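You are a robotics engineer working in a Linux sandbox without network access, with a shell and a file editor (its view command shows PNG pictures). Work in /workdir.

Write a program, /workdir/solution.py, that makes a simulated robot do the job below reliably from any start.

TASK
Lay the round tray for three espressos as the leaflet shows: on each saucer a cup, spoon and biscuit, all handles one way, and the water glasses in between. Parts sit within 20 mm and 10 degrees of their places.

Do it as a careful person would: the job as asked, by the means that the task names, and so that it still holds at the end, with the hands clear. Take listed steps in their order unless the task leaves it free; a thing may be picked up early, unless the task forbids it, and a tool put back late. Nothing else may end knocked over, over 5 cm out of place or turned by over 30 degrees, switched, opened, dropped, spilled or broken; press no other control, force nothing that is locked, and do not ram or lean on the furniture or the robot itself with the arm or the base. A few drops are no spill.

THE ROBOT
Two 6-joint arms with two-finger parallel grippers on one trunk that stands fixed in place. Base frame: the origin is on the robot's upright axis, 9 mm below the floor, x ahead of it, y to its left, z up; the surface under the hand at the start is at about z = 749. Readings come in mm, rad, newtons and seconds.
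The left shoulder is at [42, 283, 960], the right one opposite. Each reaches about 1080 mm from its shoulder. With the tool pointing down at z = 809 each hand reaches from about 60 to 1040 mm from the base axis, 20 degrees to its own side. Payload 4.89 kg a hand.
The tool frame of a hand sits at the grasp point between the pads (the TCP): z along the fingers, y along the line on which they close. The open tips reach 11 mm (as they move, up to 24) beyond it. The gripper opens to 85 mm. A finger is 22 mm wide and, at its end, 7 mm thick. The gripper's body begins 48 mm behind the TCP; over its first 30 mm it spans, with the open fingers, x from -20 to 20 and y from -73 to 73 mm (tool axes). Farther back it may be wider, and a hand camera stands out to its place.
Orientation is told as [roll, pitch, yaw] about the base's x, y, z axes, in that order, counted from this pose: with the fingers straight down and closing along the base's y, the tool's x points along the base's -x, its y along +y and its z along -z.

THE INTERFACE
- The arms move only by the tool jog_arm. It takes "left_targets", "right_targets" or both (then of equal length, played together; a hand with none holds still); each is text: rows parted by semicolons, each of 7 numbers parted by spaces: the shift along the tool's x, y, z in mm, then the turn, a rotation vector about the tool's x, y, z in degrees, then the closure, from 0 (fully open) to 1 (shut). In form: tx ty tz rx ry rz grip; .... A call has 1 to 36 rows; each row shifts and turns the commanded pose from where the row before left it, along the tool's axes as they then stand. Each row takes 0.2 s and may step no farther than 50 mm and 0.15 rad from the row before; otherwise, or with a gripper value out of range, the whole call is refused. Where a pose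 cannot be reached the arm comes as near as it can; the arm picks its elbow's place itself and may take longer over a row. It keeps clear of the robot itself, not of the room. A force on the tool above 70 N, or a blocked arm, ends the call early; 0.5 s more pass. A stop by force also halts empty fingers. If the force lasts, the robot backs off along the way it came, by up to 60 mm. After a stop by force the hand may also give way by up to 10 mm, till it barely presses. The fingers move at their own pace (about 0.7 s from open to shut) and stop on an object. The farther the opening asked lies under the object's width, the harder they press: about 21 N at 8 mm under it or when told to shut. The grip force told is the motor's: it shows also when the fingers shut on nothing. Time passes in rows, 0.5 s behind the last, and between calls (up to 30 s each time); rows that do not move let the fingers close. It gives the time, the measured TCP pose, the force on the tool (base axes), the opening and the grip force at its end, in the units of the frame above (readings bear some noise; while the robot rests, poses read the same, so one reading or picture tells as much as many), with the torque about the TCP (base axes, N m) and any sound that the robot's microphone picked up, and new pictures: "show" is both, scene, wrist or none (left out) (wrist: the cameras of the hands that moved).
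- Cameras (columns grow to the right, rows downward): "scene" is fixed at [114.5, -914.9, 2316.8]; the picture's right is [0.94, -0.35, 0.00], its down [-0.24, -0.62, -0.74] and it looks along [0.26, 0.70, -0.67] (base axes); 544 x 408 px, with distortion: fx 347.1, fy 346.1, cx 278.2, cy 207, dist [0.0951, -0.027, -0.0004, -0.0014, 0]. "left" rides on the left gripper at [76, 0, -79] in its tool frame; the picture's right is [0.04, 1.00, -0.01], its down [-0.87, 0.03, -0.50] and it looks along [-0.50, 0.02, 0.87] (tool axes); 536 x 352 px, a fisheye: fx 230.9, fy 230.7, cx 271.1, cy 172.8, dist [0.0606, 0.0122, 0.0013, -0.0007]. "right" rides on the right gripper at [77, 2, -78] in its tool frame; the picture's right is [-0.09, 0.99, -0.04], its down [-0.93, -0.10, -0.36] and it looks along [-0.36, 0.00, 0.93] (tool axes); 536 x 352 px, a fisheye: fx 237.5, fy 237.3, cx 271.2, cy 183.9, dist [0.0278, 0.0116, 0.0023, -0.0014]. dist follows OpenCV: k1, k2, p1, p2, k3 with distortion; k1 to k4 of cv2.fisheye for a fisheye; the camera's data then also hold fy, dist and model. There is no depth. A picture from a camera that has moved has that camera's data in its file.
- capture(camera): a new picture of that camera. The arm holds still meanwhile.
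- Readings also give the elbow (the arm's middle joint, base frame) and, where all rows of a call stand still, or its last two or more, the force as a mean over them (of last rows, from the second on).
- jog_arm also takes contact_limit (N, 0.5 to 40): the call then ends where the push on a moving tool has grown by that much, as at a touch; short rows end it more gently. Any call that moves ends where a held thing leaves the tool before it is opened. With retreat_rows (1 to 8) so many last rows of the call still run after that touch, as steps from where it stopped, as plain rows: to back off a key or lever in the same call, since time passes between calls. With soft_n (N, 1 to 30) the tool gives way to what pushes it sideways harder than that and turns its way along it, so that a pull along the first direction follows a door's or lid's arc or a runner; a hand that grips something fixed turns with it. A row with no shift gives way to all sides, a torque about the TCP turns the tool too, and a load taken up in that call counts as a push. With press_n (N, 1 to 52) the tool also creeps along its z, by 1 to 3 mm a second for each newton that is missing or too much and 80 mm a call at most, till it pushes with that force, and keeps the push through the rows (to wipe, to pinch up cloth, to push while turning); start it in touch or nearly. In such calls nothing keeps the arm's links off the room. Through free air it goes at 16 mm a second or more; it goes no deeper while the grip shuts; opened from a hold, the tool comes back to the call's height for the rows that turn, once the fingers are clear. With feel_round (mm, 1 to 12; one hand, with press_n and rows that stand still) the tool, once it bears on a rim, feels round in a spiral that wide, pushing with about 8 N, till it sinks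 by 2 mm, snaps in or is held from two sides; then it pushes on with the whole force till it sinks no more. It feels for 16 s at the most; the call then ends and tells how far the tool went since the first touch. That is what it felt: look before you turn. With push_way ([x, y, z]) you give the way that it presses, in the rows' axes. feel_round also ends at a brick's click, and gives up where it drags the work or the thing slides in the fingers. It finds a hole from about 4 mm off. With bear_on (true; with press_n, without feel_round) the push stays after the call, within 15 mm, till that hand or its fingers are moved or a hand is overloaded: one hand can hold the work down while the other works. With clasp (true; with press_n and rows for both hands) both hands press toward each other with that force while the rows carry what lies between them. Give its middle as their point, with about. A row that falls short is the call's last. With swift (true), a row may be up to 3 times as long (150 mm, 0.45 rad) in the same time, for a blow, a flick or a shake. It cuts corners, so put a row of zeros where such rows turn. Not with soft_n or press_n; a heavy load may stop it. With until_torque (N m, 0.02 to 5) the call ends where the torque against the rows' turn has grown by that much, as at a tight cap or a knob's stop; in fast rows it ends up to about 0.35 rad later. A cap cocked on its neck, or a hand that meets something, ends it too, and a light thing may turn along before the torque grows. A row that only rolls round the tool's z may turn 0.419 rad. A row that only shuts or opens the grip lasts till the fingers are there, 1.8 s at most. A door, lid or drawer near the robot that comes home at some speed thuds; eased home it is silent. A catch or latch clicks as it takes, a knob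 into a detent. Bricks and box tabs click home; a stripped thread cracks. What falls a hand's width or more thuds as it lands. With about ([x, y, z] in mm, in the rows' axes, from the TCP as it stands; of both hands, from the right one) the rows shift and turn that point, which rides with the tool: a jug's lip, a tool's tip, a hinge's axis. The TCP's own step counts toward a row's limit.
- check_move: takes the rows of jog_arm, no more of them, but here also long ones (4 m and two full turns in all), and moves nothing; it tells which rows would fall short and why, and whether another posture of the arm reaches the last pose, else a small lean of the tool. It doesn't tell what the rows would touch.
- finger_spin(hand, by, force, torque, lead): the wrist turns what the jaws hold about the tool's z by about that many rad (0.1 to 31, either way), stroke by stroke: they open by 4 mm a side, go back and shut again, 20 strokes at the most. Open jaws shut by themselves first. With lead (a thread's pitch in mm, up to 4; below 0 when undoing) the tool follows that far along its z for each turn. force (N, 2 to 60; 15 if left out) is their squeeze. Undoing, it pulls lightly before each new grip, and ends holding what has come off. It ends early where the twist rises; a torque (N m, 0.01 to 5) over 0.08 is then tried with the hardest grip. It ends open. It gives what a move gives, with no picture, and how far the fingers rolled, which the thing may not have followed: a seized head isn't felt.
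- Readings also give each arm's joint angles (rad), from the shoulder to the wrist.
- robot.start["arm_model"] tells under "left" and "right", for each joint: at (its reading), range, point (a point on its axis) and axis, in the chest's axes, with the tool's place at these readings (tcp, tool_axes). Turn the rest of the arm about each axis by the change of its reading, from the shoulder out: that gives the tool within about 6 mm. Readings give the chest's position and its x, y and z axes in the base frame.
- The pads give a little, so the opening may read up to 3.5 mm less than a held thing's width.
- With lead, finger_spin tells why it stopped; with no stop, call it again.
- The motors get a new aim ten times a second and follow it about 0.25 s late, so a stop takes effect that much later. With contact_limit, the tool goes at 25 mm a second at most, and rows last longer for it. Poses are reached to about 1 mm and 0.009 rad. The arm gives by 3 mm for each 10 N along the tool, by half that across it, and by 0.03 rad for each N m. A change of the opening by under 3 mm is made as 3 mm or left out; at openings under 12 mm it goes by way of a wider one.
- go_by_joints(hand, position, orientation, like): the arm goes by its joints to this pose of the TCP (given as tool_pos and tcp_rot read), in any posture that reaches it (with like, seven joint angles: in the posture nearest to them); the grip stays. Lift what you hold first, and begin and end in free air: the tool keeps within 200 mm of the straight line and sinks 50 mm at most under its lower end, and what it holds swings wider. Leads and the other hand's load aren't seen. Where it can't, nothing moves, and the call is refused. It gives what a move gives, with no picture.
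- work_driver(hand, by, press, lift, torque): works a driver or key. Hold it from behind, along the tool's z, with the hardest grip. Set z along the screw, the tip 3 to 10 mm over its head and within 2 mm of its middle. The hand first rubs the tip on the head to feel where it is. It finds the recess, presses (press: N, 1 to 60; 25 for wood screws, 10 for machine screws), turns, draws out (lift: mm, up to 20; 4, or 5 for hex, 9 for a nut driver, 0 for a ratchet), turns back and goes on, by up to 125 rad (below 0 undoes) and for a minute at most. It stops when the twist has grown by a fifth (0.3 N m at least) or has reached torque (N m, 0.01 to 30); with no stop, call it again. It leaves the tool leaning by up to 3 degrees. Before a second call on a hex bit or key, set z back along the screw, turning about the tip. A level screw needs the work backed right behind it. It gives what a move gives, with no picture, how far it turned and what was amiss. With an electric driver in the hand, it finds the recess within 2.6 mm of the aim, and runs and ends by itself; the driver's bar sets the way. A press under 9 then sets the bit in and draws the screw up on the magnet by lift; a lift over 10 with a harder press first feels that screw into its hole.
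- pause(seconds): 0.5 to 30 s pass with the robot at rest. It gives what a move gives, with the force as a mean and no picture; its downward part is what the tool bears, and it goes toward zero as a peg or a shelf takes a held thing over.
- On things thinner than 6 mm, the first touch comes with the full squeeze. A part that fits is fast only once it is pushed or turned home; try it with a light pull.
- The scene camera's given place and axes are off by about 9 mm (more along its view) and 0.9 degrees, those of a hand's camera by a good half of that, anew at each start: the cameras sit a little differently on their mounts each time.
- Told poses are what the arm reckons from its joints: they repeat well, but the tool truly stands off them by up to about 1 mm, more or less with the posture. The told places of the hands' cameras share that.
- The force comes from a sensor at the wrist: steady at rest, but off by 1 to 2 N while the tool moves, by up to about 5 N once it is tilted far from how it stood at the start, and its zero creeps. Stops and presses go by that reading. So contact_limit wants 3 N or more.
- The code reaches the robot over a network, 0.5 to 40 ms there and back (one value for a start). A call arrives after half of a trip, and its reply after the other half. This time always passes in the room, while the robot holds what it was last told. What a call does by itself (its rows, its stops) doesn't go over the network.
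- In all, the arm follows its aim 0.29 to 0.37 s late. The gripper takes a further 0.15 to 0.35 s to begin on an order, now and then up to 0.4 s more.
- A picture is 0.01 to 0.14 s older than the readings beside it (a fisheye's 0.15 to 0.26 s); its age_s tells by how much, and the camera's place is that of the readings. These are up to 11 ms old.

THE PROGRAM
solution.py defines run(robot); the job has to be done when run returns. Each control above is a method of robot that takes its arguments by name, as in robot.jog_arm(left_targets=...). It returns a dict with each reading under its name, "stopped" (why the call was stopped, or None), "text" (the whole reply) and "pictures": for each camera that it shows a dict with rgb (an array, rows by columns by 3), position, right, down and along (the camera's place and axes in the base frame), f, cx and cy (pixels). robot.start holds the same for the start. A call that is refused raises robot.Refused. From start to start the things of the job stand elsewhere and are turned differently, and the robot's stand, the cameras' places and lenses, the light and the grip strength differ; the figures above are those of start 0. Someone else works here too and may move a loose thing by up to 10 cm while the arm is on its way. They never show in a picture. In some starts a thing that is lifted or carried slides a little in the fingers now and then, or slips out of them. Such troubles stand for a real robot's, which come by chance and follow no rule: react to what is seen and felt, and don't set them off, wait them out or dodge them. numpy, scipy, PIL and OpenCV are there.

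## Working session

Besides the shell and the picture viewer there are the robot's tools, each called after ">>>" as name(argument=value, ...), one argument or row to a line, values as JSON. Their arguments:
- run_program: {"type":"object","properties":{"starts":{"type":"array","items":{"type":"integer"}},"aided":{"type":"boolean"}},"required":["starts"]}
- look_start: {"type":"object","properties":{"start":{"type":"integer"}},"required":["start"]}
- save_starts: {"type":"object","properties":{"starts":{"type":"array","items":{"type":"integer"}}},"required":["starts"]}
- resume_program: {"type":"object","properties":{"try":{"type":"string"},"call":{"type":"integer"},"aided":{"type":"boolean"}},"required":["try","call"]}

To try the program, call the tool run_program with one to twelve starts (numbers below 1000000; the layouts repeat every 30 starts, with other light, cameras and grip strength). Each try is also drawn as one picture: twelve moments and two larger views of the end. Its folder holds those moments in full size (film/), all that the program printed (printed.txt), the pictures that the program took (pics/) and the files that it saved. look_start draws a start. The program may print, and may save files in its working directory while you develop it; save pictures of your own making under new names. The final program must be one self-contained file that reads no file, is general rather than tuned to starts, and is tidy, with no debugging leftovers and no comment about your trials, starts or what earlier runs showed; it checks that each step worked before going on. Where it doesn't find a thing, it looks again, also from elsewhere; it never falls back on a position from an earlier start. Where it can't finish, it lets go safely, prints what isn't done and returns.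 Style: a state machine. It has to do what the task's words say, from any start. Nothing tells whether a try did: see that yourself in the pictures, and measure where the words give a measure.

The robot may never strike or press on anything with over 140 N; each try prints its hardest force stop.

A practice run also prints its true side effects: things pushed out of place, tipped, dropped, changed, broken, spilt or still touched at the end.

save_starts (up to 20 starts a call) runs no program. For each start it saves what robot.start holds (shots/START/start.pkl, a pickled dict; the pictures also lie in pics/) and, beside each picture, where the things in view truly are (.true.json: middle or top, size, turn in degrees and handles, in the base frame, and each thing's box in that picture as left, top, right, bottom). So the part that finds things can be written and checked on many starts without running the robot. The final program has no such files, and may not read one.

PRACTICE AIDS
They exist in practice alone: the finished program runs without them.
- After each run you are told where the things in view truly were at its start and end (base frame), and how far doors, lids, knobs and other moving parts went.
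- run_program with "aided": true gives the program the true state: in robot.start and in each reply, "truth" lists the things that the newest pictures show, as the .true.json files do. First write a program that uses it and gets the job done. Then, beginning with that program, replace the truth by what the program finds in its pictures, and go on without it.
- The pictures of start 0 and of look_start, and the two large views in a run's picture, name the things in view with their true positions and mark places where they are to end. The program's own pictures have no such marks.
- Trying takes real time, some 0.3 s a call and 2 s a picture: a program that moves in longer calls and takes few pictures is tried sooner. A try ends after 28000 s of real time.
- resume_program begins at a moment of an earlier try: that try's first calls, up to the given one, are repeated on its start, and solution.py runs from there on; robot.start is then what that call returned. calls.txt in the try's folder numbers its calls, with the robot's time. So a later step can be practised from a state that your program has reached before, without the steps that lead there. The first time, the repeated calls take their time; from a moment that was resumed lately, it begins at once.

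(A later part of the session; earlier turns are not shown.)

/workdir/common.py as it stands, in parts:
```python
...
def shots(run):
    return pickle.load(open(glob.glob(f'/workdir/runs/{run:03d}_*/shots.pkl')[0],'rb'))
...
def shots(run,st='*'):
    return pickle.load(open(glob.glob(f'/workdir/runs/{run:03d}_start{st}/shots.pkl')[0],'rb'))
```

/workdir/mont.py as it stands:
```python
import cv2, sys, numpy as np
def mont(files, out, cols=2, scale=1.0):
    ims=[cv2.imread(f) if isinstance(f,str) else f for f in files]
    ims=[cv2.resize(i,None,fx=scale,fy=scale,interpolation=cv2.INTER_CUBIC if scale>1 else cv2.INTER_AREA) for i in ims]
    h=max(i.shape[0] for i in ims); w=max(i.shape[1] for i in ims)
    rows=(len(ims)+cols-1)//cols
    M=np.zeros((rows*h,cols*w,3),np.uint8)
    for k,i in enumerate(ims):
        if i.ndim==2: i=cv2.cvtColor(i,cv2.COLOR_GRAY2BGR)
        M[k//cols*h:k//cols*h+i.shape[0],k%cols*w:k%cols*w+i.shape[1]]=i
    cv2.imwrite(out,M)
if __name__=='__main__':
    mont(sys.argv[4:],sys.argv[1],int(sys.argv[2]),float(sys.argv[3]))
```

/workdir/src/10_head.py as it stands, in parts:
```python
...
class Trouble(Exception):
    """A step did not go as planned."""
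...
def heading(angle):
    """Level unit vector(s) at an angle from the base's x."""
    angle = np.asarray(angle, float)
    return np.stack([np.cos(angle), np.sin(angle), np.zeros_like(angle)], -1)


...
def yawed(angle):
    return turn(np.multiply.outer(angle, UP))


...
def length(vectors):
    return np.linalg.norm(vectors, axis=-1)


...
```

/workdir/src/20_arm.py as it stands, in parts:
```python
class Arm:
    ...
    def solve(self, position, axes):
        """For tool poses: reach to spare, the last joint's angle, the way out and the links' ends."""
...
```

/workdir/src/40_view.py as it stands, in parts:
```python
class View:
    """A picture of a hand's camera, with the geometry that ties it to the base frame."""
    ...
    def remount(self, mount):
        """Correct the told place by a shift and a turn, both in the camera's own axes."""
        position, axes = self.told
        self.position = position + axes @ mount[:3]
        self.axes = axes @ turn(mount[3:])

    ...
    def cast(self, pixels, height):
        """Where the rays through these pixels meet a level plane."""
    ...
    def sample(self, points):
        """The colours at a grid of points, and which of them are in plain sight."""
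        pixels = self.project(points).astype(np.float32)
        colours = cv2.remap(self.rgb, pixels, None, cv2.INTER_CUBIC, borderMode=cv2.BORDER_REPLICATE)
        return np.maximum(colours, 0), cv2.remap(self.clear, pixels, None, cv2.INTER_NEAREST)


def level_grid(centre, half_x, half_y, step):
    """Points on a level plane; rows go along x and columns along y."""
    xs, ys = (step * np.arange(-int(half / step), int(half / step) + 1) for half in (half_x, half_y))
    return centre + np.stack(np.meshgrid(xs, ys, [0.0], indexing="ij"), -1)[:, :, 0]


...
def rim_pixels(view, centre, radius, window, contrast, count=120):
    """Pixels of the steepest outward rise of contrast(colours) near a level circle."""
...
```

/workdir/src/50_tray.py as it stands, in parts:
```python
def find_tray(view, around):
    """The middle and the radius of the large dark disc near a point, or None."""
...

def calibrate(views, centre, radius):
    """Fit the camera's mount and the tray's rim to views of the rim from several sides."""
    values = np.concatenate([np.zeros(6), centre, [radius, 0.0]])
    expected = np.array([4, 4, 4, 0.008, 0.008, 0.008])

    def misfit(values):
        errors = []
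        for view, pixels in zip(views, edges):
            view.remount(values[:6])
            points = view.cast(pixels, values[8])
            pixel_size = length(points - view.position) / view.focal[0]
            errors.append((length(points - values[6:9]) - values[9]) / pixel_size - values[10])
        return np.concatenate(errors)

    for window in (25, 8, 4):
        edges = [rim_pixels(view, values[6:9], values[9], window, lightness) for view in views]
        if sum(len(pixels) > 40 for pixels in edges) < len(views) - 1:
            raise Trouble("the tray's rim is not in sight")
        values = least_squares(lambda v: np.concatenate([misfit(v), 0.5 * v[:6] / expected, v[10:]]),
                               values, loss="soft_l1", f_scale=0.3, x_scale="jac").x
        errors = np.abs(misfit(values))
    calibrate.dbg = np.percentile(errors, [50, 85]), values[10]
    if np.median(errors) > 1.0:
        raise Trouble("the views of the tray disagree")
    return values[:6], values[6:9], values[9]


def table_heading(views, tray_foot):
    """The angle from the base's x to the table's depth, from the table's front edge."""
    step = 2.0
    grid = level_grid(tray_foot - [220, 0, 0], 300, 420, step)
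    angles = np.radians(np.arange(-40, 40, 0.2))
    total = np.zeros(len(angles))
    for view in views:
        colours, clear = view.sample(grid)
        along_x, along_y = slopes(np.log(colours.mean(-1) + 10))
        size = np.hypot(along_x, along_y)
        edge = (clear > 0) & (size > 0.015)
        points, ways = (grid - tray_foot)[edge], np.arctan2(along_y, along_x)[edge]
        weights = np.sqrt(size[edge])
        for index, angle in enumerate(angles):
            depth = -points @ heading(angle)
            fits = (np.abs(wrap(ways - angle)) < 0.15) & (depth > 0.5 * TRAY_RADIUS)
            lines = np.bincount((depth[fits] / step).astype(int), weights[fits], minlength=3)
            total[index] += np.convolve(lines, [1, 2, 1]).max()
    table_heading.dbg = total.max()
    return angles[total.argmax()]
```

View /workdir/v/a.png

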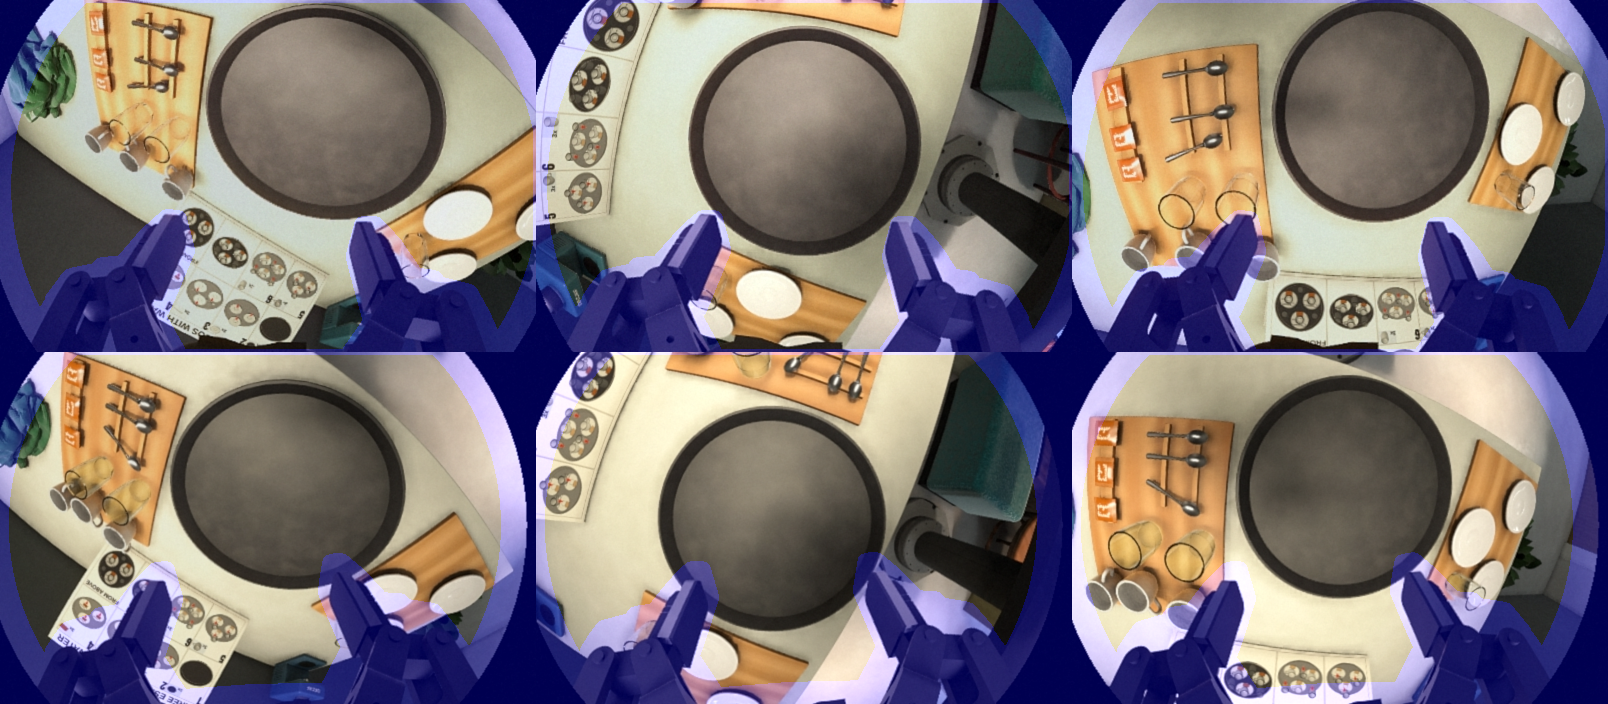

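```bash
cd /workdir && python - <<'E'
import re
s=open('src/50_tray.py').read()
a=s.index('def calibrate'); b=s.index('def table_heading')
s=s[:a]+'''def robust_fit(misfit, values, expected, spread, noise):
    """Values that make the misfit small, sparing outliers and keeping near those expected."""
    for _ in range(8):
        errors = misfit(values)
        change = np.stack([misfit(values + step) - errors for step in 1e-3 * np.diag(spread)], 1) / 1e-3
        scale = max(noise, 1.5 * np.median(np.abs(errors)))
        weighted = change.T / (scale ** 2 + errors ** 2)
        values = values - spread * np.linalg.solve(weighted @ change + np.eye(len(values)),
                                                   weighted @ errors + (values - expected) / spread)
    return values, np.abs(misfit(values))


def calibrate(views, centre, radius, zs=10, contrast=lightness):
    """Fit the camera's mount and the tray's rim to views of the rim from several sides."""
    values = expected = np.concatenate([np.zeros(6), centre, [radius, 0.0]])
    spread = np.array([4, 4, 4, 0.008, 0.008, 0.008, 30, 30, zs, 20, 0.1])

    def misfit(values):
        errors = []
        for view, pixels in zip(views, edges):
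            view.remount(values[:6])
            points = view.cast(pixels, values[8])
            pixel_size = length(points - view.position) / view.focal[0]
            errors.append((length(points - values[6:9]) - values[9]) / pixel_size - values[10])
        return np.concatenate(errors)

    for window in (25, 8, 4):
        edges = [rim_pixels(view, values[6:9], values[9], window, contrast) for view in views]
        if sum(len(pixels) > 40 for pixels in edges) < len(views) - 1:
            raise Trouble("the tray's rim is not in sight")
        values, errors = robust_fit(misfit, values, expected, spread, 0.4)
    calibrate.dbg = np.percentile(errors, [50, 85]), values[10].round(2)
    if np.median(errors) > 1.0:
        raise Trouble("the views of the tray disagree")
    return values[:6], values[6:9], values[9]


'''+s[b:]
open('src/50_tray.py','w').write(s)
E
cat > t1.py <<'E'
import pickle,glob,time,sys
from mont import mont
TRAY_RADIUS=175.
for f in ['10_head','20_arm','30_gripper','40_view','50_tray']: exec(open(f'src/{f}.py').read())
np.set_printoptions(precision=2,suppress=True,linewidth=200)
ims=[]
for f in sorted(glob.glob('runs/009*/shots.pkl')+glob.glob('runs/010*/shots.pkl')):
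    S=pickle.load(open(f,'rb'))
    V=lambda s,m=np.zeros(6):View(s['pic'],*s['pose'],s['opening'],m)
    T={(t['name'],tuple(t['centre'])):t for s in S for t in s['truth']}.values()
    tr=[t for t in T if 'tray' in t['name']][0]; tc=np.array(tr['centre'][:2]+[tr['foot_top_z'][1]])
    t=time.time(); c,r=find_tray(V(S[0]),np.array([800,0,770.])); print(f,c-tc,r-tr['size'][0]/2)
    for h in ['left','right']:
      for zs,con in [(20,lightness),(.3,lightness),(.3,lambda c:c.mean(-1))]:
        vs=[V(s) for s in S if s['tag']=='cal' and s['cam']==h]
        c1=c.copy()
        if zs<1: c1[2]=tc[2]-1
        m,c2,r2=calibrate(vs,c1,r,zs,con)
        print('  ',h,m[:3],np.degrees(m[3:]),'err',c2-tc,round(r2-tr['size'][0]/2,1),calibrate.dbg)
E
python t1.py
```

```text
runs/009_start30/shots.pkl [-3.  2. -3.] -2.375
   left [-2.22  2.76  1.21] [-0.25  0.11  0.67] err [ 0.25  0.88 -2.12] -0.8 (array([0.2 , 0.59]), np.float64(-0.01))
   left [-2.33  3.43 -1.26] [-0.28  0.12  0.62] err [ 0.22  0.56 -1.42] 0.2 (array([0.21, 0.59]), np.float64(-0.03))
   left [-2.08  3.84 -1.55] [-0.22  0.07  0.67] err [ 0.35  0.28 -1.54] 1.0 (array([0.18, 0.42]), np.float64(-0.04))
   right [ 1.8  -2.71 -0.84] [-1.19 -0.12  0.14] err [0.1  0.27 3.37] -5.1 (array([0.45, 1.35]), np.float64(0.0))
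   right [ 0.74 -9.08  2.44] [-1.82  0.12 -0.21] err [ 0.47 -0.46 -0.22] -5.3 (array([0.44, 1.47]), np.float64(0.05))
   right [ 3.38 -1.3   0.18] [-1.01 -0.15 -0.57] err [ 0.35 -0.82 -0.92] -1.5 (array([0.16, 0.35]), np.float64(-0.02))
runs/009_start31/shots.pkl [-5.  2.  3.] -2.6249999999999716
   left [-2.45  0.78  0.29] [-0.73 -0.22  1.15] err [ 0.07 -0.82 -2.8 ] 2.0 (array([0.14, 0.33]), np.float64(-0.01))
   left [-2.22  2.03 -3.95] [-0.76 -0.21  1.11] err [ 0.03 -1.49 -1.93] 4.2 (array([0.17, 0.35]), np.float64(-0.07))
   left [-2.41  1.52 -2.41] [-0.73 -0.18  1.05] err [ 0.13 -1.24 -1.58] 3.4 (array([0.14, 0.34]), np.float64(-0.05))
   right [-2.8  -0.41 -0.3 ] [ 0.    0.18 -0.57] err [ 0.01 -1.92 -2.51] -2.7 (array([0.15, 0.29]), np.float64(-0.03))
   right [-3.2   0.46 -5.18] [ 0.01  0.19 -0.53] err [-0.02 -1.18 -1.85] -0.2 (array([0.15, 0.3 ]), np.float64(-0.08))
   right [-3.06  0.18 -3.95] [ 0.01  0.18 -0.55] err [-0.01 -1.38 -1.63] -0.8 (array([0.11, 0.25]), np.float64(-0.07))
runs/010_start35/shots.pkl [ 1. 18.  6.] -5.124999999999972
   left [-4.42 -4.5  -0.67] [-0.13 -0.47 -0.1 ] err [ 0.07  1.29 -2.76] -2.3 (array([0.12, 0.29]), np.float64(-0.0))
   left [-4.47 -3.02 -6.73] [-0.13 -0.46 -0.17] err [ 0.01  0.35 -1.97] 0.9 (array([0.14, 0.3 ]), np.float64(-0.07))
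   left [-4.78 -3.48 -5.42] [-0.15 -0.42 -0.16] err [ 0.04  0.56 -1.76] 0.3 (array([0.12, 0.29]), np.float64(-0.05))
   right [-1.29 -0.9  -0.67] [-0.35 -0.47 -0.38] err [-0.63  1.55 -2.57] 2.2 (array([0.16, 0.38]), np.float64(0.0))
   right [-1.5  -0.29 -6.13] [-0.34 -0.49 -0.31] err [-0.64  2.43 -1.92] 5.2 (array([0.2 , 0.38]), np.float64(-0.06))
   right [-1.18 -0.49 -4.93] [-0.35 -0.51 -0.33] err [-0.6   2.23 -1.7 ] 4.6 (array([0.18, 0.35]), np.float64(-0.04))
runs/010_start37/shots.pkl [-7. -6.  1.] -4.624999999999972
   left [-1.12  3.12  0.88] [-0.17  0.38  0.74] err [-1.74 -2.08 -3.31] 3.0 (array([0.15, 0.45]), np.float64(0.02))
   left [-0.88  4.29 -4.46] [-0.18  0.41  0.64] err [-1.76 -2.78 -2.  ] 5.4 (array([0.18, 0.48]), np.float64(-0.04))
   left [-0.76  3.9  -3.85] [-0.2   0.39  0.64] err [-1.75 -2.73 -1.89] 5.3 (array([0.17, 0.39]), np.float64(-0.03))
   right [-3.56  2.56 -0.68] [-0.66  0.31  0.1 ] err [-0.16 -0.01 -1.46] 1.5 (array([0.14, 0.42]), np.float64(-0.02))
   right [-3.48  2.78 -2.02] [-0.66  0.3   0.14] err [-0.17  0.19 -1.23] 2.2 (array([0.15, 0.43]), np.float64(-0.03))
   right [-3.57  2.72 -1.19] [-0.64  0.32  0.06] err [-0.15  0.07 -1.09] 1.9 (array([0.15, 0.32]), np.float64(-0.03))
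runs/010_start44/shots.pkl [-1.  7. -4.] -2.6249999999999716
   left [-0.47 -1.05  0.5 ] [ 0.17 -0.24 -0.09] err [ 0.41  1.39 -3.22] -2.2 (array([0.16, 0.35]), np.float64(-0.0))
   left [-0.74  0.55 -5.54] [ 0.15 -0.22 -0.14] err [ 0.21  0.66 -1.86] 0.6 (array([0.18, 0.38]), np.float64(-0.06))
   left [-0.77 -0.12 -3.93] [ 0.13 -0.2  -0.17] err [ 0.32  0.83 -1.59] 0.1 (array([0.14, 0.35]), np.float64(-0.04))
   right [-2.7  -0.38  1.28] [-0.53 -0.14 -0.24] err [ 0.17  0.04 -3.86] 2.8 (array([0.14, 0.28]), np.float64(-0.0))
   right [-2.12  0.7  -6.24] [-0.49 -0.16 -0.19] err [ 0.08  1.18 -2.7 ] 6.7 (array([0.12, 0.29]), np.float64(-0.12))
   right [-2.38  0.33 -4.88] [-0.51 -0.14 -0.2 ] err [ 0.13  0.92 -2.36] 6.2 (array([0.1 , 0.25]), np.float64(-0.09))
runs/010_start45/shots.pkl [ 1. -7. 14.] -11.625
   left [-2.42 -7.24 -3.  ] [-0.27 -0.04  0.51] err [-0.98  2.74 -3.71] -6.4 (array([0.15, 0.33]), np.float64(-0.0))
   left [ -2.01  -5.36 -10.44] [-0.22 -0.    0.46] err [-1.06  1.66 -2.59] -3.2 (array([0.18, 0.38]), np.float64(-0.09))
   left [ -1.79  -5.55 -10.22] [-0.22 -0.02  0.36] err [-0.86  1.53 -2.45] -2.9 (array([0.11, 0.32]), np.float64(-0.08))
   right [0.22 2.63 0.13] [-0.14 -0.14  0.13] err [-0.32 -0.44 -3.18] 0.1 (array([0.17, 0.38]), np.float64(-0.03))
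   right [-0.2   3.65 -6.29] [-0.14 -0.14  0.21] err [-0.34  0.54 -2.23] 3.0 (array([0.18, 0.41]), np.float64(-0.09))
   right [ 0.07  3.39 -4.7 ] [-0.14 -0.13  0.06] err [-0.39  0.21 -1.8 ] 2.5 (array([0.11, 0.3 ]), np.float64(-0.07))
runs/010_start53/shots.pkl [ 6. -5. -4.] -2.8749999999999716
   left [ 1.84 -8.9  -1.59] [-0.15  0.11 -0.36] err [-0.24  0.45 -4.08] -2.0 (array([0.15, 0.37]), np.float64(0.01))
   left [ 1.34 -7.72 -9.32] [-0.1   0.13 -0.46] err [-0.28 -0.51 -2.32] 1.4 (array([0.18, 0.43]), np.float64(-0.08))
   left [ 1.4  -8.06 -8.27] [-0.12  0.13 -0.4 ] err [-0.26 -0.41 -2.14] 1.0 (array([0.14, 0.34]), np.float64(-0.07))
   right [ 3.67 -0.99  0.31] [-0.5  -0.05  1.09] err [-0.99  1.34 -1.4 ] 8.5 (array([0.15, 0.31]), np.float64(-0.02))
   right [ 3.66 -0.86 -1.03] [-0.5  -0.04  1.09] err [-1.02  1.54 -1.2 ] 9.2 (array([0.15, 0.31]), np.float64(-0.04))
   right [ 3.82 -0.89  0.15] [-0.48 -0.07  1.11] err [-0.96  1.37 -1.04] 8.6 (array([0.14, 0.28]), np.float64(-0.03))
runs/010_start58/shots.pkl [-8.  8.  8.] -7.124999999999972
   left [-3.16  1.63  1.04] [-0.34 -0.2   0.17] err [-1.02  0.41 -2.92] 0.5 (array([0.15, 0.42]), np.float64(0.02))
   left [-3.34  2.69 -3.54] [-0.31 -0.16  0.13] err [-1.04 -0.21 -1.93] 2.6 (array([0.17, 0.42]), np.float64(-0.04))
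   left [-3.36  2.41 -3.26] [-0.33 -0.16  0.14] err [-1.02 -0.18 -1.86] 2.6 (array([0.17, 0.37]), np.float64(-0.03))
   right [ 0.1  -3.04 -1.01] [-0.42  0.21 -0.11] err [-0.79  1.72 -3.26] 5.6 (array([0.13, 0.29]), np.float64(-0.0))
   right [-0.   -1.72 -7.48] [-0.38  0.25 -0.13] err [-0.93  2.65 -2.23] 8.9 (array([0.12, 0.28]), np.float64(-0.09))
   right [ 0.07 -1.76 -5.76] [-0.35  0.23 -0.13] err [-0.88  2.36 -1.83] 8.0 (array([0.09, 0.22]), np.float64(-0.06))
```

```bash
cd /workdir && cat > t2.py <<'E'
import pickle,glob,time,sys
from mont import mont
TRAY_RADIUS=175.
for f in ['10_head','20_arm','30_gripper','40_view','50_tray']: exec(open(f'src/{f}.py').read())
np.set_printoptions(precision=2,suppress=True,linewidth=200)
def cal(views,centre,radius,sp):
    values = expected = np.concatenate([np.zeros(6), centre, [radius, 0.0,0,0,0,0,0]])
    spread = np.array(sp)
    for v in views: v.f0=v.focal.copy(); v.c0=v.middle.copy(); v.b0=v.bend.copy()
    def misfit(values):
        errors = []
        for view, pixels in zip(views, edges):
            view.remount(values[:6]); view.focal=view.f0*(1+values[11]+np.array([0,values[15]])); view.middle=view.c0+values[12:14]; view.bend=view.b0+[0,0,0,values[14],0]
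            points = view.cast(pixels, values[8])
            pixel_size = length(points - view.position) / view.focal[0]
            errors.append((length(points - values[6:9]) - values[9]) / pixel_size - values[10])
        return np.concatenate(errors)
    for window in (25, 8, 4):
        edges = [rim_pixels(view, values[6:9], values[9], window, lambda c:c.mean(-1)) for view in views]
        values, errors = robust_fit(misfit, values, expected, spread, 0.2)
    return values,np.percentile(errors,[50,85])
for f in sorted(glob.glob('runs/009*/shots.pkl')+glob.glob('runs/010*/shots.pkl')):
    S=pickle.load(open(f,'rb'))
    V=lambda s,m=np.zeros(6):View(s['pic'],*s['pose'],s['opening'],m)
    T={(t['name'],tuple(t['centre'])):t for s in S for t in s['truth']}.values()
    tr=[t for t in T if 'tray' in t['name']][0]; tc=np.array(tr['centre'][:2]+[tr['foot_top_z'][1]])
    t=time.time(); c,r=find_tray(V(S[0]),np.array([800,0,770.])); print(f,c-tc,r-tr['size'][0]/2)
    for h in ['left','right']:
      e=1e-6
      for sp in [[4,4,30,.008,.008,.008,30,30,20,20,.1,e,e,e,e,e],[4,4,30,.008,.008,.008,30,30,20,20,.1,.03,e,e,e,e],[4,4,30,.008,.008,.008,30,30,20,20,.1,.03,3,3,.02,.01]]:
        vs=[V(s) for s in S if s['tag']=='cal' and s['cam']==h]
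        v,er=cal(vs,c,r,sp)
        print('  ',h,v[:3],np.degrees(v[3:6]),'err',v[6:9]-tc,round(v[9]-tr['size'][0]/2,1),'f%',(v[11]*100).round(2),v[12:14],(v[14:]*100),er)
E
python t2.py
```

```text
runs/009_start30/shots.pkl [-3.  2. -3.] -2.375
   left [-1.31 -0.94 12.28] [-0.24  0.06  0.69] err [ 0.39  2.74 -2.53] -6.0 f% -0.0 [0. 0.] [ 0. -0.] [0.17 0.42]
   left [-1.46 -0.83 13.36] [-0.35  0.07  0.66] err [ 0.41  2.26 -1.94] -5.1 f% -0.96 [-0.  0.] [ 0. -0.] [0.17 0.45]
   left [-1.95  0.88 16.07] [-0.1  -0.19  0.58] err [ 0.44  3.77 -2.88] -8.4 f% 0.04 [-1.81  1.73] [ 1.09 -0.22] [0.16 0.4 ]
   right [ 3.39 -1.48 -0.54] [-1.06 -0.15 -0.57] err [ 0.35 -0.77 -0.76] -1.2 f% -0.0 [0. 0.] [ 0. -0.] [0.16 0.34]
   right [ 4.   -1.58  1.95] [-1.29 -0.3  -0.46] err [0.48 0.18 0.26] 0.6 f% -1.84 [ 0. -0.] [0. 0.] [0.15 0.33]
   right [ 4.28 -1.25  7.51] [-0.81  0.22 -0.39] err [ 0.46 -1.39 -0.52] -3.1 f% -1.55 [ 2.36 -0.15] [ 1.2  -0.19] [0.15 0.34]
runs/009_start31/shots.pkl [-5.  2.  3.] -2.6249999999999716
   left [-2.51  0.29  1.32] [-0.73 -0.19  1.06] err [ 0.16 -0.65 -2.29] 1.5 f% 0.0 [-0. -0.] [-0. -0.] [0.15 0.32]
   left [-2.45  0.59 -0.21] [-0.67 -0.22  1.12] err [ 0.11 -0.57 -2.59] 1.5 f% 0.53 [-0.  0.] [ 0. -0.] [0.14 0.32]
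   left [-2.79  0.95  1.21] [-0.51 -0.47  1.17] err [ 0.06  0.   -2.81] 0.2 f% 0.71 [-1.19  0.11] [ 0.53 -0.1 ] [0.14 0.34]
   right [-3.25  0.52 -6.09] [ 0.01  0.2  -0.56] err [ 0.04 -0.91 -1.92] 0.6 f% -0.0 [-0.  0.] [ 0. -0.] [0.1  0.26]
   right [-2.42 -1.17  2.85] [-0.11  0.11 -0.51] err [ 0.1  -1.73 -1.32] -2.5 f% -1.08 [ 0. -0.] [ 0. -0.] [0.12 0.26]
   right [-2.16 -0.64  6.99] [ 0.01  0.69 -0.52] err [ 0.08 -3.32 -1.75] -6.3 f% -0.58 [2.44 0.61] [ 1.07 -0.05] [0.13 0.21]
runs/010_start35/shots.pkl [ 1. 18.  6.] -5.124999999999972
   left [-4.71 -4.24 -2.03] [-0.14 -0.43 -0.13] err [ 0.09  1.05 -2.37] -1.4 f% 0.0 [-0. -0.] [0. 0.] [0.13 0.29]
   left [-4.86 -3.15 -6.91] [-0.06 -0.41 -0.14] err [ 0.08  0.64 -2.68] 0.2 f% 0.65 [-0.  0.] [ 0. -0.] [0.13 0.27]
   left [-4.69 -3.64 -2.74] [-0.14 -0.44 -0.14] err [ 0.09  1.73 -3.23] -2.8 f% 0.97 [-0.14  0.86] [ 0.28 -0.06] [0.13 0.26]
   right [ -1.56   0.59 -14.55] [-0.35 -0.51 -0.34] err [-0.56  4.02 -1.66] 10.1 f% 0.0 [-0. -0.] [-0.  0.] [0.16 0.34]
   right [ -1.75   1.47 -18.72] [-0.24 -0.48 -0.39] err [-0.59  4.09 -2.48] 10.8 f% 0.94 [-0. -0.] [ 0. -0.] [0.16 0.34]
   right [ -2.19   1.67 -22.55] [ 0.04 -0.79 -0.4 ] err [-0.6   4.56 -2.39] 12.6 f% 1.07 [-1.55 -1.25] [ 0.18 -0.03] [0.16 0.33]
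runs/010_start37/shots.pkl [-7. -6.  1.] -4.624999999999972
   left [-1.17  1.44  7.03] [-0.17  0.36  0.69] err [-1.67 -0.92 -3.03] -0.5 f% 0.0 [-0. -0.] [-0.  0.] [0.16 0.39]
   left [-0.97  4.02 -3.22] [0.17 0.27 0.89] err [-1.84 -0.88 -4.56] 0.9 f% 2.56 [0. 0.] [-0. -0.] [0.15 0.32]
   left [-0.92  4.05  0.08] [-0.46  0.33  0.8 ] err [-1.76 -0.04 -5.18] -1.6 f% 2.92 [0.4  3.66] [-0.12  0.02] [0.15 0.31]
   right [ -2.88   4.44 -16.18] [-0.66  0.31  0.11] err [-0.13  2.73 -0.63] 10.3 f% 0.0 [-0. -0.] [0. 0.] [0.15 0.31]
   right [ -2.84   5.11 -20.75] [-0.62  0.32  0.13] err [-0.12  3.29 -0.86] 12.2 f% 0.38 [-0. -0.] [0. 0.] [0.14 0.33]
   right [ -2.27   6.33 -34.11] [-0.35 -0.15  0.23] err [ 0.    5.14 -0.45] 18.8 f% 0.5 [-1.91 -1.2 ] [0.76 0.08] [0.14 0.31]
runs/010_start44/shots.pkl [-1.  7. -4.] -2.6249999999999716
   left [-0.26 -2.14  4.02] [ 0.15 -0.24 -0.13] err [ 0.46  2.02 -2.55] -4.0 f% 0.0 [-0.  0.] [-0. -0.] [0.16 0.36]
   left [-0.19 -2.4   3.92] [ 0.21 -0.23 -0.1 ] err [ 0.43  2.5  -3.18] -5.2 f% 0.75 [-0.  0.] [-0. -0.] [0.16 0.32]
   left [ 0.14 -1.37  2.17] [-0.35 -0.41 -0.14] err [ 0.44  2.64 -3.87] -5.4 f% 1.43 [-0.62  3.12] [-0.09 -0.04] [0.15 0.32]
   right [-4.11 -2.24 24.15] [-0.53 -0.16 -0.17] err [ 0.21 -4.11 -3.69] -10.0 f% 0.0 [ 0. -0.] [0. 0.] [0.14 0.2 ]
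   right [-4.18 -1.73 21.63] [-0.43 -0.15 -0.27] err [ 0.11 -4.4  -4.59] -10.3 f% 1.12 [-0.  0.] [0. 0.] [0.12 0.2 ]
   right [-4.5  -2.03 27.67] [-0.39 -0.35 -0.22] err [ 0.16 -5.95 -4.83] -14.5 f% 1.34 [-0.69  0.07] [0.71 0.04] [0.12 0.2 ]
runs/010_start45/shots.pkl [ 1. -7. 14.] -11.625
   left [  1.19   0.91 -46.61] [-0.34 -0.09  0.47] err [-0.93 -4.85 -2.43] 14.5 f% 0.0 [-0.  0.] [-0. -0.] [0.12 0.28]
   left [  1.68   2.49 -53.4 ] [-0.16 -0.16  0.56] err [-1.04 -4.95 -3.16] 15.4 f% 1.36 [-0.  0.] [-0. -0.] [0.13 0.26]
   left [  1.67   2.74 -50.56] [-0.49 -0.42  0.59] err [-1.11 -3.82 -3.7 ] 12.7 f% 2.06 [-0.82  2.21] [0.21 0.01] [0.13 0.28]
   right [ -0.29   4.96 -13.69] [-0.14 -0.13  0.02] err [-0.36  1.93 -1.83] 7.0 f% -0.0 [-0. -0.] [ 0. -0.] [0.12 0.3 ]
   right [ -0.21   5.16 -14.67] [-0.18 -0.16  0.03] err [-0.36  2.46 -1.37] 8.3 f% -0.51 [-0. -0.] [ 0. -0.] [0.13 0.32]
   right [ -0.35   6.84 -20.55] [ 0.9  -0.03  0.09] err [-0.31  2.75 -1.21] 10.1 f% -0.3 [ 0.57 -3.95] [ 1.71 -0.12] [0.12 0.29]
runs/010_start53/shots.pkl [ 6. -5. -4.] -2.8749999999999716
   left [  0.75  -7.13 -18.17] [-0.13  0.15 -0.42] err [-0.16 -2.41 -3.  ] 6.8 f% 0.0 [-0. -0.] [0. 0.] [0.14 0.33]
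   left [  0.81  -5.17 -33.84] [ 0.1   0.11 -0.29] err [-0.3  -2.69 -5.19] 9.3 f% 3.18 [-0.  0.] [ 0. -0.] [0.15 0.28]
   left [ -0.05  -6.15 -10.51] [ 0.07 -0.54 -0.35] err [-0.28  1.81 -5.1 ] -3.1 f% 2.68 [-4.11  1.04] [ 2.08 -0.03] [0.14 0.26]
   right [ 3.88 -1.11  2.69] [-0.47 -0.09  1.12] err [-0.92  0.95 -1.2 ] 7.2 f% -0.0 [-0. -0.] [-0.  0.] [0.11 0.28]
   right [ 3.78 -1.63  7.72] [-0.51 -0.09  1.13] err [-0.91  0.47 -0.83] 5.5 f% -0.64 [-0. -0.] [-0.  0.] [0.13 0.27]
   right [ 3.38 -2.27  3.64] [-0.07 -0.65  1.21] err [-0.83  1.44 -0.21] 8.2 f% -0.92 [-2.61 -2.43] [-0.06  0.03] [0.13 0.26]
runs/010_start58/shots.pkl [-8.  8.  8.] -7.124999999999972
   left [-3.76 -3.06 25.08] [-0.31 -0.19  0.22] err [-1.08  4.71 -3.39] -12.5 f% 0.0 [-0. -0.] [-0.  0.] [0.16 0.36]
   left [-3.41 -1.32 17.89] [ 0.08 -0.25  0.24] err [-1.14  5.57 -5.44] -13.7 f% 3.35 [-0.  0.] [-0. -0.] [0.15 0.28]
   left [-3.56 -2.09 19.59] [-0.21 -0.21  0.27] err [-1.15  5.01 -4.93] -12.9 f% 2.5 [0.07 0.43] [-0.82  0.01] [0.15 0.27]
   right [  0.48  -0.46 -15.17] [-0.36  0.22 -0.15] err [-0.83  4.18 -1.98] 13.3 f% 0.0 [ 0. -0.] [ 0. -0.] [0.12 0.25]
   right [  0.3   -0.3  -16.09] [-0.31  0.24 -0.18] err [-0.87  3.84 -2.59] 12.7 f% 0.69 [-0. -0.] [ 0. -0.] [0.12 0.23]
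   right [  0.52  -0.36 -14.48] [ 0.09  0.16 -0.15] err [-0.83  3.18 -2.62] 11.3 f% 0.79 [-0.13 -1.36] [ 0.62 -0.05] [0.12 0.23]
```

```bash
cd /workdir && sed -i "s/vs=\[V(s) for s in S if s\['tag'\]=='cal' and s\['cam'\]==h\]/vs=[V(s) for s in S if s['cam']==h and s['tag']!='leaflet']/; s/for sp in \[\[4,4,30,.008,.008,.008,30,30,20,20,.1,e,e,e,e,e\],\[4,4,30,.008,.008,.008,30,30,20,20,.1,.03,e,e,e,e\],.*/for sp in [[4,4,10,.008,.008,.008,30,30,20,20,.1,e,e,e,e,e],[4,4,10,.008,.008,.008,30,30,20,20,.1,.03,e,e,e,e]]:/" t2.py && python t2.py
```

```text
runs/009_start30/shots.pkl [-3.  2. -3.] -2.375
   left [ -1.41   5.81 -10.64] [-0.37  0.12  0.04] err [ 0.93 -1.46 -1.63] 6.0 f% -0.0 [0. 0.] [ 0. -0.] [0.27 1.03]
   left [-2.91  3.19  2.54] [-0.95  0.25  0.3 ] err [ 0.77 -2.34  0.97] 6.7 f% -4.51 [-0. -0.] [0. 0.] [0.27 0.69]
   right [-2.33  4.28 -9.77] [-0.67  0.43 -0.13] err [ 0.48  1.12 -0.18] 4.0 f% 0.0 [0. 0.] [ 0. -0.] [0.4  1.09]
   right [  1.91   3.98 -18.42] [-0.66 -0.16  0.01] err [ 0.86  0.9  -1.66] 4.3 f% 2.32 [-0.  0.] [ 0. -0.] [0.23 0.95]
runs/009_start31/shots.pkl [-5.  2.  3.] -2.6249999999999716
   left [-3.72 -1.99  6.98] [-0.78 -0.01  0.94] err [ 0.27  0.44 -2.43] -2.0 f% -0.0 [-0.  0.] [-0.  0.] [0.16 0.39]
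   left [-3.52 -2.06  7.06] [-0.81 -0.04  0.94] err [ 0.28  0.33 -2.32] -1.8 f% -0.17 [-0.  0.] [-0.  0.] [0.16 0.38]
   right [-3.01  0.49 -7.85] [-0.    0.08 -0.12] err [ 0.36 -0.55 -1.75] 1.6 f% -0.0 [-0.  0.] [ 0. -0.] [0.15 0.33]
   right [-3.24  0.42 -7.06] [-0.01  0.11 -0.11] err [ 0.37 -0.56 -1.67] 1.5 f% -0.17 [-0.  0.] [ 0. -0.] [0.15 0.32]
runs/010_start35/shots.pkl [ 1. 18.  6.] -5.124999999999972
   left [ -5.47  -0.39 -17.55] [-0.1  -0.44  0.06] err [ 0.   -1.73 -1.88] 7.3 f% 0.0 [-0.  0.] [ 0. -0.] [0.15 0.51]
   left [ -3.9   -0.09 -20.8 ] [-0.02 -0.57 -0.19] err [ 0.09 -1.42 -2.51] 7.0 f% 1.19 [0. 0.] [ 0. -0.] [0.16 0.69]
   right [ 1.22 -1.69  5.24] [-0.34 -0.82  0.09] err [-0.23  0.52 -2.38] -1.0 f% -0.0 [-0.  0.] [-0.  0.] [0.21 0.57]
   right [-0.1  -1.68  7.15] [-0.36 -0.65  0.08] err [-0.27  0.59 -1.92] -1.0 f% -0.59 [ 0. -0.] [-0.  0.] [0.19 0.54]
runs/010_start37/shots.pkl [-7. -6.  1.] -4.624999999999972
   left [-1.87  1.24  6.18] [-0.2   0.52  0.45] err [-1.53 -1.17 -3.14] 0.3 f% -0.0 [-0.  0.] [-0.  0.] [0.18 0.55]
   left [-2.03  0.4  11.09] [-0.24  0.55  0.39] err [-1.45 -1.01 -3.  ] -1.2 f% -0.73 [-0.  0.] [-0.  0.] [0.22 0.64]
   right [-3.42  3.69 -8.07] [-0.63  0.33  0.12] err [-0.09  1.33 -0.93] 5.8 f% 0.0 [-0. -0.] [0. 0.] [0.17 0.55]
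   right [ -4.18   4.32 -12.83] [-0.46  0.41 -0.  ] err [-0.19  0.6  -3.01] 4.7 f% 2.24 [-0.  0.] [0. 0.] [0.17 0.55]
runs/010_start44/shots.pkl [-1.  7. -4.] -2.6249999999999716
   left [ -1.38   3.   -17.85] [ 0.1  -0.23 -0.12] err [ 0.46 -1.85 -1.76] 8.1 f% 0.0 [-0.  0.] [ 0. -0.] [0.16 0.51]
   left [ -1.03   3.43 -19.1 ] [ 0.15 -0.27 -0.14] err [ 0.44 -1.81 -1.87] 8.2 f% 0.33 [-0.  0.] [ 0. -0.] [0.16 0.53]
   right [-2.42  0.09 -3.83] [-0.53 -0.15 -0.11] err [ 0.3   0.9  -3.06] 5.7 f% 0.0 [0. 0.] [0. 0.] [0.14 0.38]
   right [-2.73  1.42 -9.3 ] [-0.29 -0.12 -0.34] err [ 0.05  0.14 -5.09] 4.7 f% 2.47 [-0.  0.] [0. 0.] [0.1  0.36]
runs/010_start45/shots.pkl [ 1. -7. 14.] -11.625
   left [ -1.17  -4.28 -17.09] [-0.2   0.04 -0.03] err [-0.43  0.12 -2.85] 0.8 f% -0.0 [-0.  0.] [ 0. -0.] [0.16 0.44]
   left [ -1.11  -4.34 -16.71] [-0.2   0.03 -0.03] err [-0.43  0.14 -2.91] 0.7 f% -0.04 [-0.  0.] [ 0. -0.] [0.16 0.46]
   right [-0.08  2.3  -1.19] [-0.2  -0.13  0.28] err [-0.14 -0.28 -2.2 ] 1.0 f% 0.0 [-0.  0.] [ 0. -0.] [0.12 0.43]
   right [ 0.17  2.52 -1.98] [-0.17 -0.17  0.3 ] err [-0.11 -0.28 -2.31] 1.1 f% 0.21 [-0.  0.] [ 0. -0.] [0.12 0.41]
runs/010_start53/shots.pkl [ 6. -5. -4.] -2.8749999999999716
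   left [-0.11 -8.78 -1.48] [-0.13  0.38 -0.35] err [-0.19  0.17 -4.1 ] -1.6 f% -0.0 [-0. -0.] [-0.  0.] [0.18 0.45]
   left [ 0.83 -9.01  0.35] [-0.16  0.26 -0.34] err [-0.21  0.15 -3.77] -1.8 f% -0.5 [-0.  0.] [0. 0.] [0.19 0.45]
   right [ 3.99 -0.84  1.09] [-0.46 -0.1   1.18] err [-0.88  1.27 -1.15] 8.1 f% -0.0 [-0. -0.] [ 0. -0.] [0.15 0.5 ]
   right [ 3.68 -0.9   1.29] [-0.46 -0.06  1.1 ] err [-0.95  1.15 -1.23] 7.9 f% 0.06 [-0. -0.] [ 0. -0.] [0.15 0.45]
runs/010_start58/shots.pkl [-8.  8.  8.] -7.124999999999972
   left [-4.68  0.5   5.25] [-0.36  0.03  0.06] err [-0.93  1.11 -2.82] -1.9 f% -0.0 [-0. -0.] [-0.  0.] [0.18 0.44]
   left [-4.57  0.57  5.61] [-0.35  0.01  0.06] err [-0.93  1.07 -2.9 ] -1.9 f% -0.07 [-0. -0.] [-0.  0.] [0.16 0.47]
   right [-0.27 -3.79  7.18] [-0.35  0.21 -0.06] err [-0.77  0.13 -2.61] 1.1 f% 0.0 [-0. -0.] [0. 0.] [0.09 0.25]
   right [ 0.09 -3.66  6.08] [-0.33  0.16 -0.06] err [-0.76  0.15 -2.91] 1.3 f% 0.31 [-0. -0.] [-0. -0.] [0.11 0.26]
```

```bash
cd /workdir && cat > t3.py <<'E'
exec(open('t2.py').read().split('for f in sorted')[0])
out=[]
for f,h in [('runs/010_start44/shots.pkl','left'),('runs/010_start53/shots.pkl','right')]:
    S=pickle.load(open(f,'rb'))
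    V=lambda s,m=np.zeros(6):View(s['pic'],*s['pose'],s['opening'],m)
    T={(t['name'],tuple(t['centre'])):t for s in S for t in s['truth']}.values()
    tr=[t for t in T if 'tray' in t['name']][0]; tc=np.array(tr['centre'][:2]+[tr['foot_top_z'][1]-2.])
    e=1e-6
    ss=[s for s in S if s['cam']==h and s['tag']!='leaflet']
    vs=[V(s) for s in ss]
    v,er=cal(vs,tc,tr['size'][0]/2,[4,4,20,.008,.008,.008,30,30,20,.1,.1,e,e,e,e,e])
    print(h,v[:3],np.degrees(v[3:6]),'err',v[6:9]-tc,er, ss[0]['pic']['f'],ss[0]['pic']['dist'],[s['pic']['age_s'] for s in ss])
    for w in vs:
        P=v[6:9]+heading(np.linspace(0,2*np.pi,1400))[None]*(v[9]+np.arange(-10,10,.33))[:,None,None]
        im,cl=w.sample(P); im[30,::6]=[255,0,0]; im[cl==0]*=.3; im[0]=255; out.append(im.clip(0,255)[...,::-1].astype(np.uint8))
cv2.imwrite('v/a.png',np.concatenate(out))
E
python t3.py
```

```text
left [-0.23 -0.98 -2.7 ] [ 0.06 -0.21 -0.42] err [ 0.66  0.82 -0.16] [0.16 0.45] 237.2 [ 0.05  0.01  0.   -0.  ] [0.203, 0.205, 0.212, 0.207, 0.214, 0.207, 0.199, 0.213]
right [ 4.02 -2.25 14.62] [-0.47 -0.18  1.26] err [-0.77 -1.21  0.3 ] [0.1  0.31] 221.9 [ 0.08  0.01 -0.   -0.  ] [0.171, 0.178, 0.174, 0.179, 0.189, 0.178, 0.191, 0.193, 0.196]
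```

View /workdir/v/a.png

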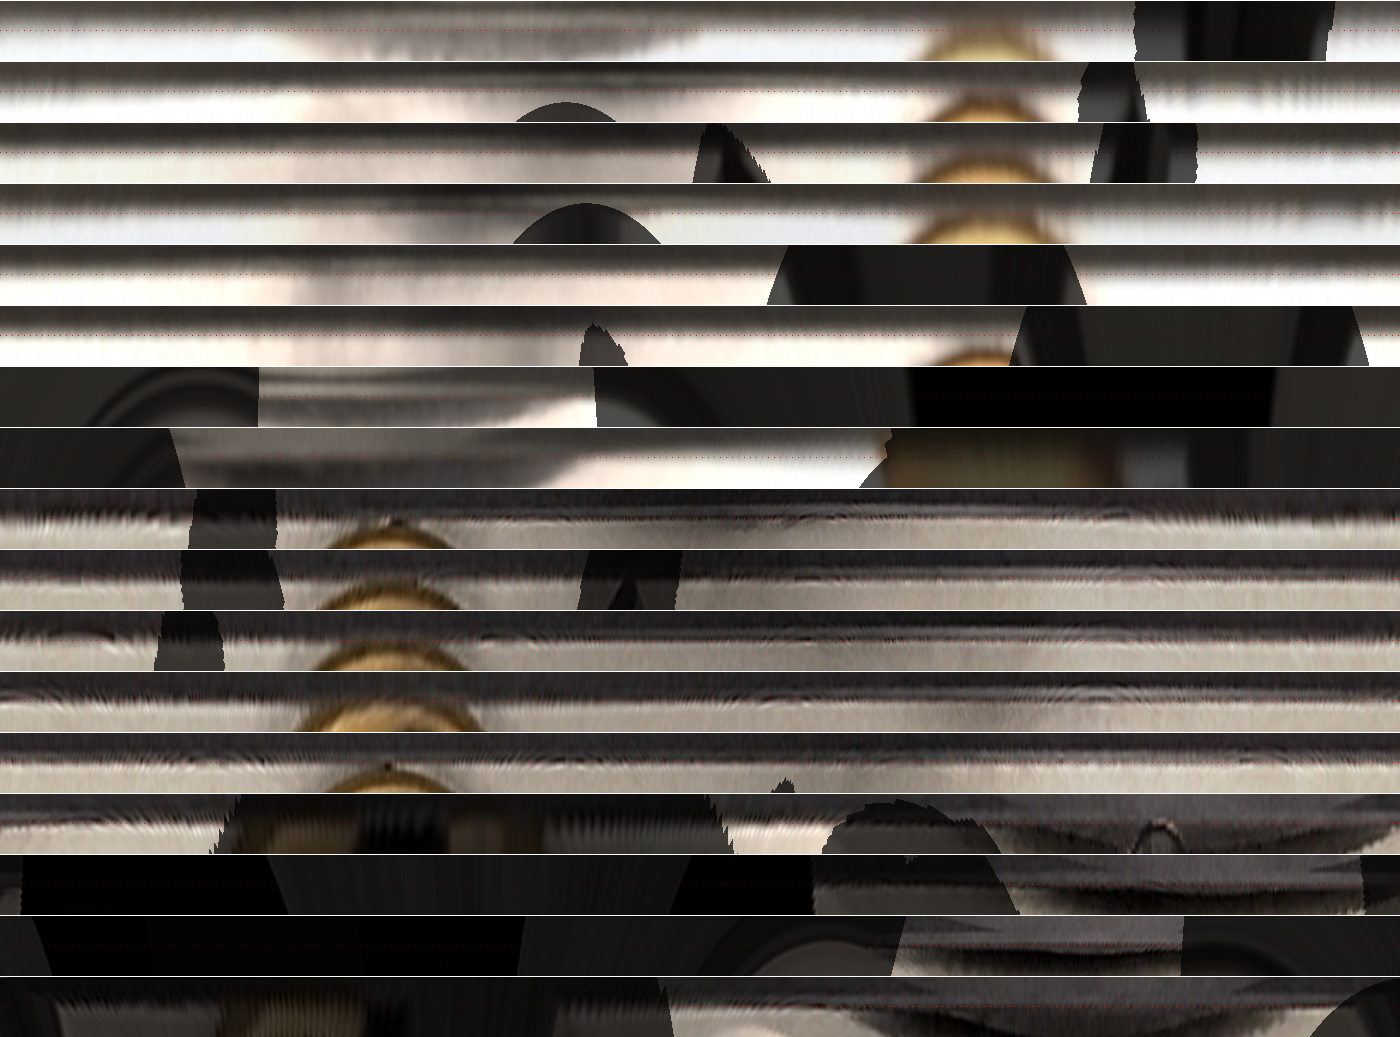

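```bash
cd /workdir
cat > t4.py <<'E'
exec(open('t2.py').read().split('for f in sorted')[0])
out=[]
for f,h in [('runs/010_start53/shots.pkl','right'),('runs/010_start45/shots.pkl','right'),('runs/009_start30/shots.pkl','right')]:
    S=pickle.load(open(f,'rb'))
    V=lambda s,m=np.zeros(6):View(s['pic'],*s['pose'],s['opening'],m)
    T=list({(t['name'],tuple(t['centre'])):t for s in S for t in s['truth']}.values())
    tr=[t for t in T if 'tray' in t['name']][0]; tc=np.array(tr['centre'][:2]+[tr['foot_top_z'][1]-2.]); sc=tr['size'][0]/350
    e=1e-6
    vs=[V(s) for s in S if s['cam']==h and s['tag']=='cal']
    v,er=cal(vs,tc,tr['size'][0]/2,[4,4,20,.008,.008,.008,30,30,20,.1,.1,e,e,e,e,e])
    for name,tag,n in [('cup','cup',2),('glass','cup',1),('spoon','spoon',1),('biscuit','spoon',1)]:
        w=[V(s,v[:6]) for s in S if s['tag']==tag]
        for t in [t for t in T if name in t['name']][:n]:
            c=np.array(t['centre']); 
            if tag=='cup': c[2]=t['foot_top_z'][1]
            g=level_grid(np.zeros(3),55,55,.36)[...,[1,0,2]]*[sc,-sc,1]@yawed(np.radians(t['yaw'])).T+c
            im,cl=w[0].sample(g); k=im.shape[0]//2
            for d in range(-50,51,10): im[k,k+round(d/.36)]=im[k+round(d/.36),k]=[0,0,255]; im[k+1,k+round(d/.36)]=im[k+round(d/.36),k+1]=[0,0,255]
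            out.append(im.clip(0,255)[...,::-1].astype(np.uint8))
mont(out,'v/a.png',5)
E
python t4.py
```

```text
(no output)
```

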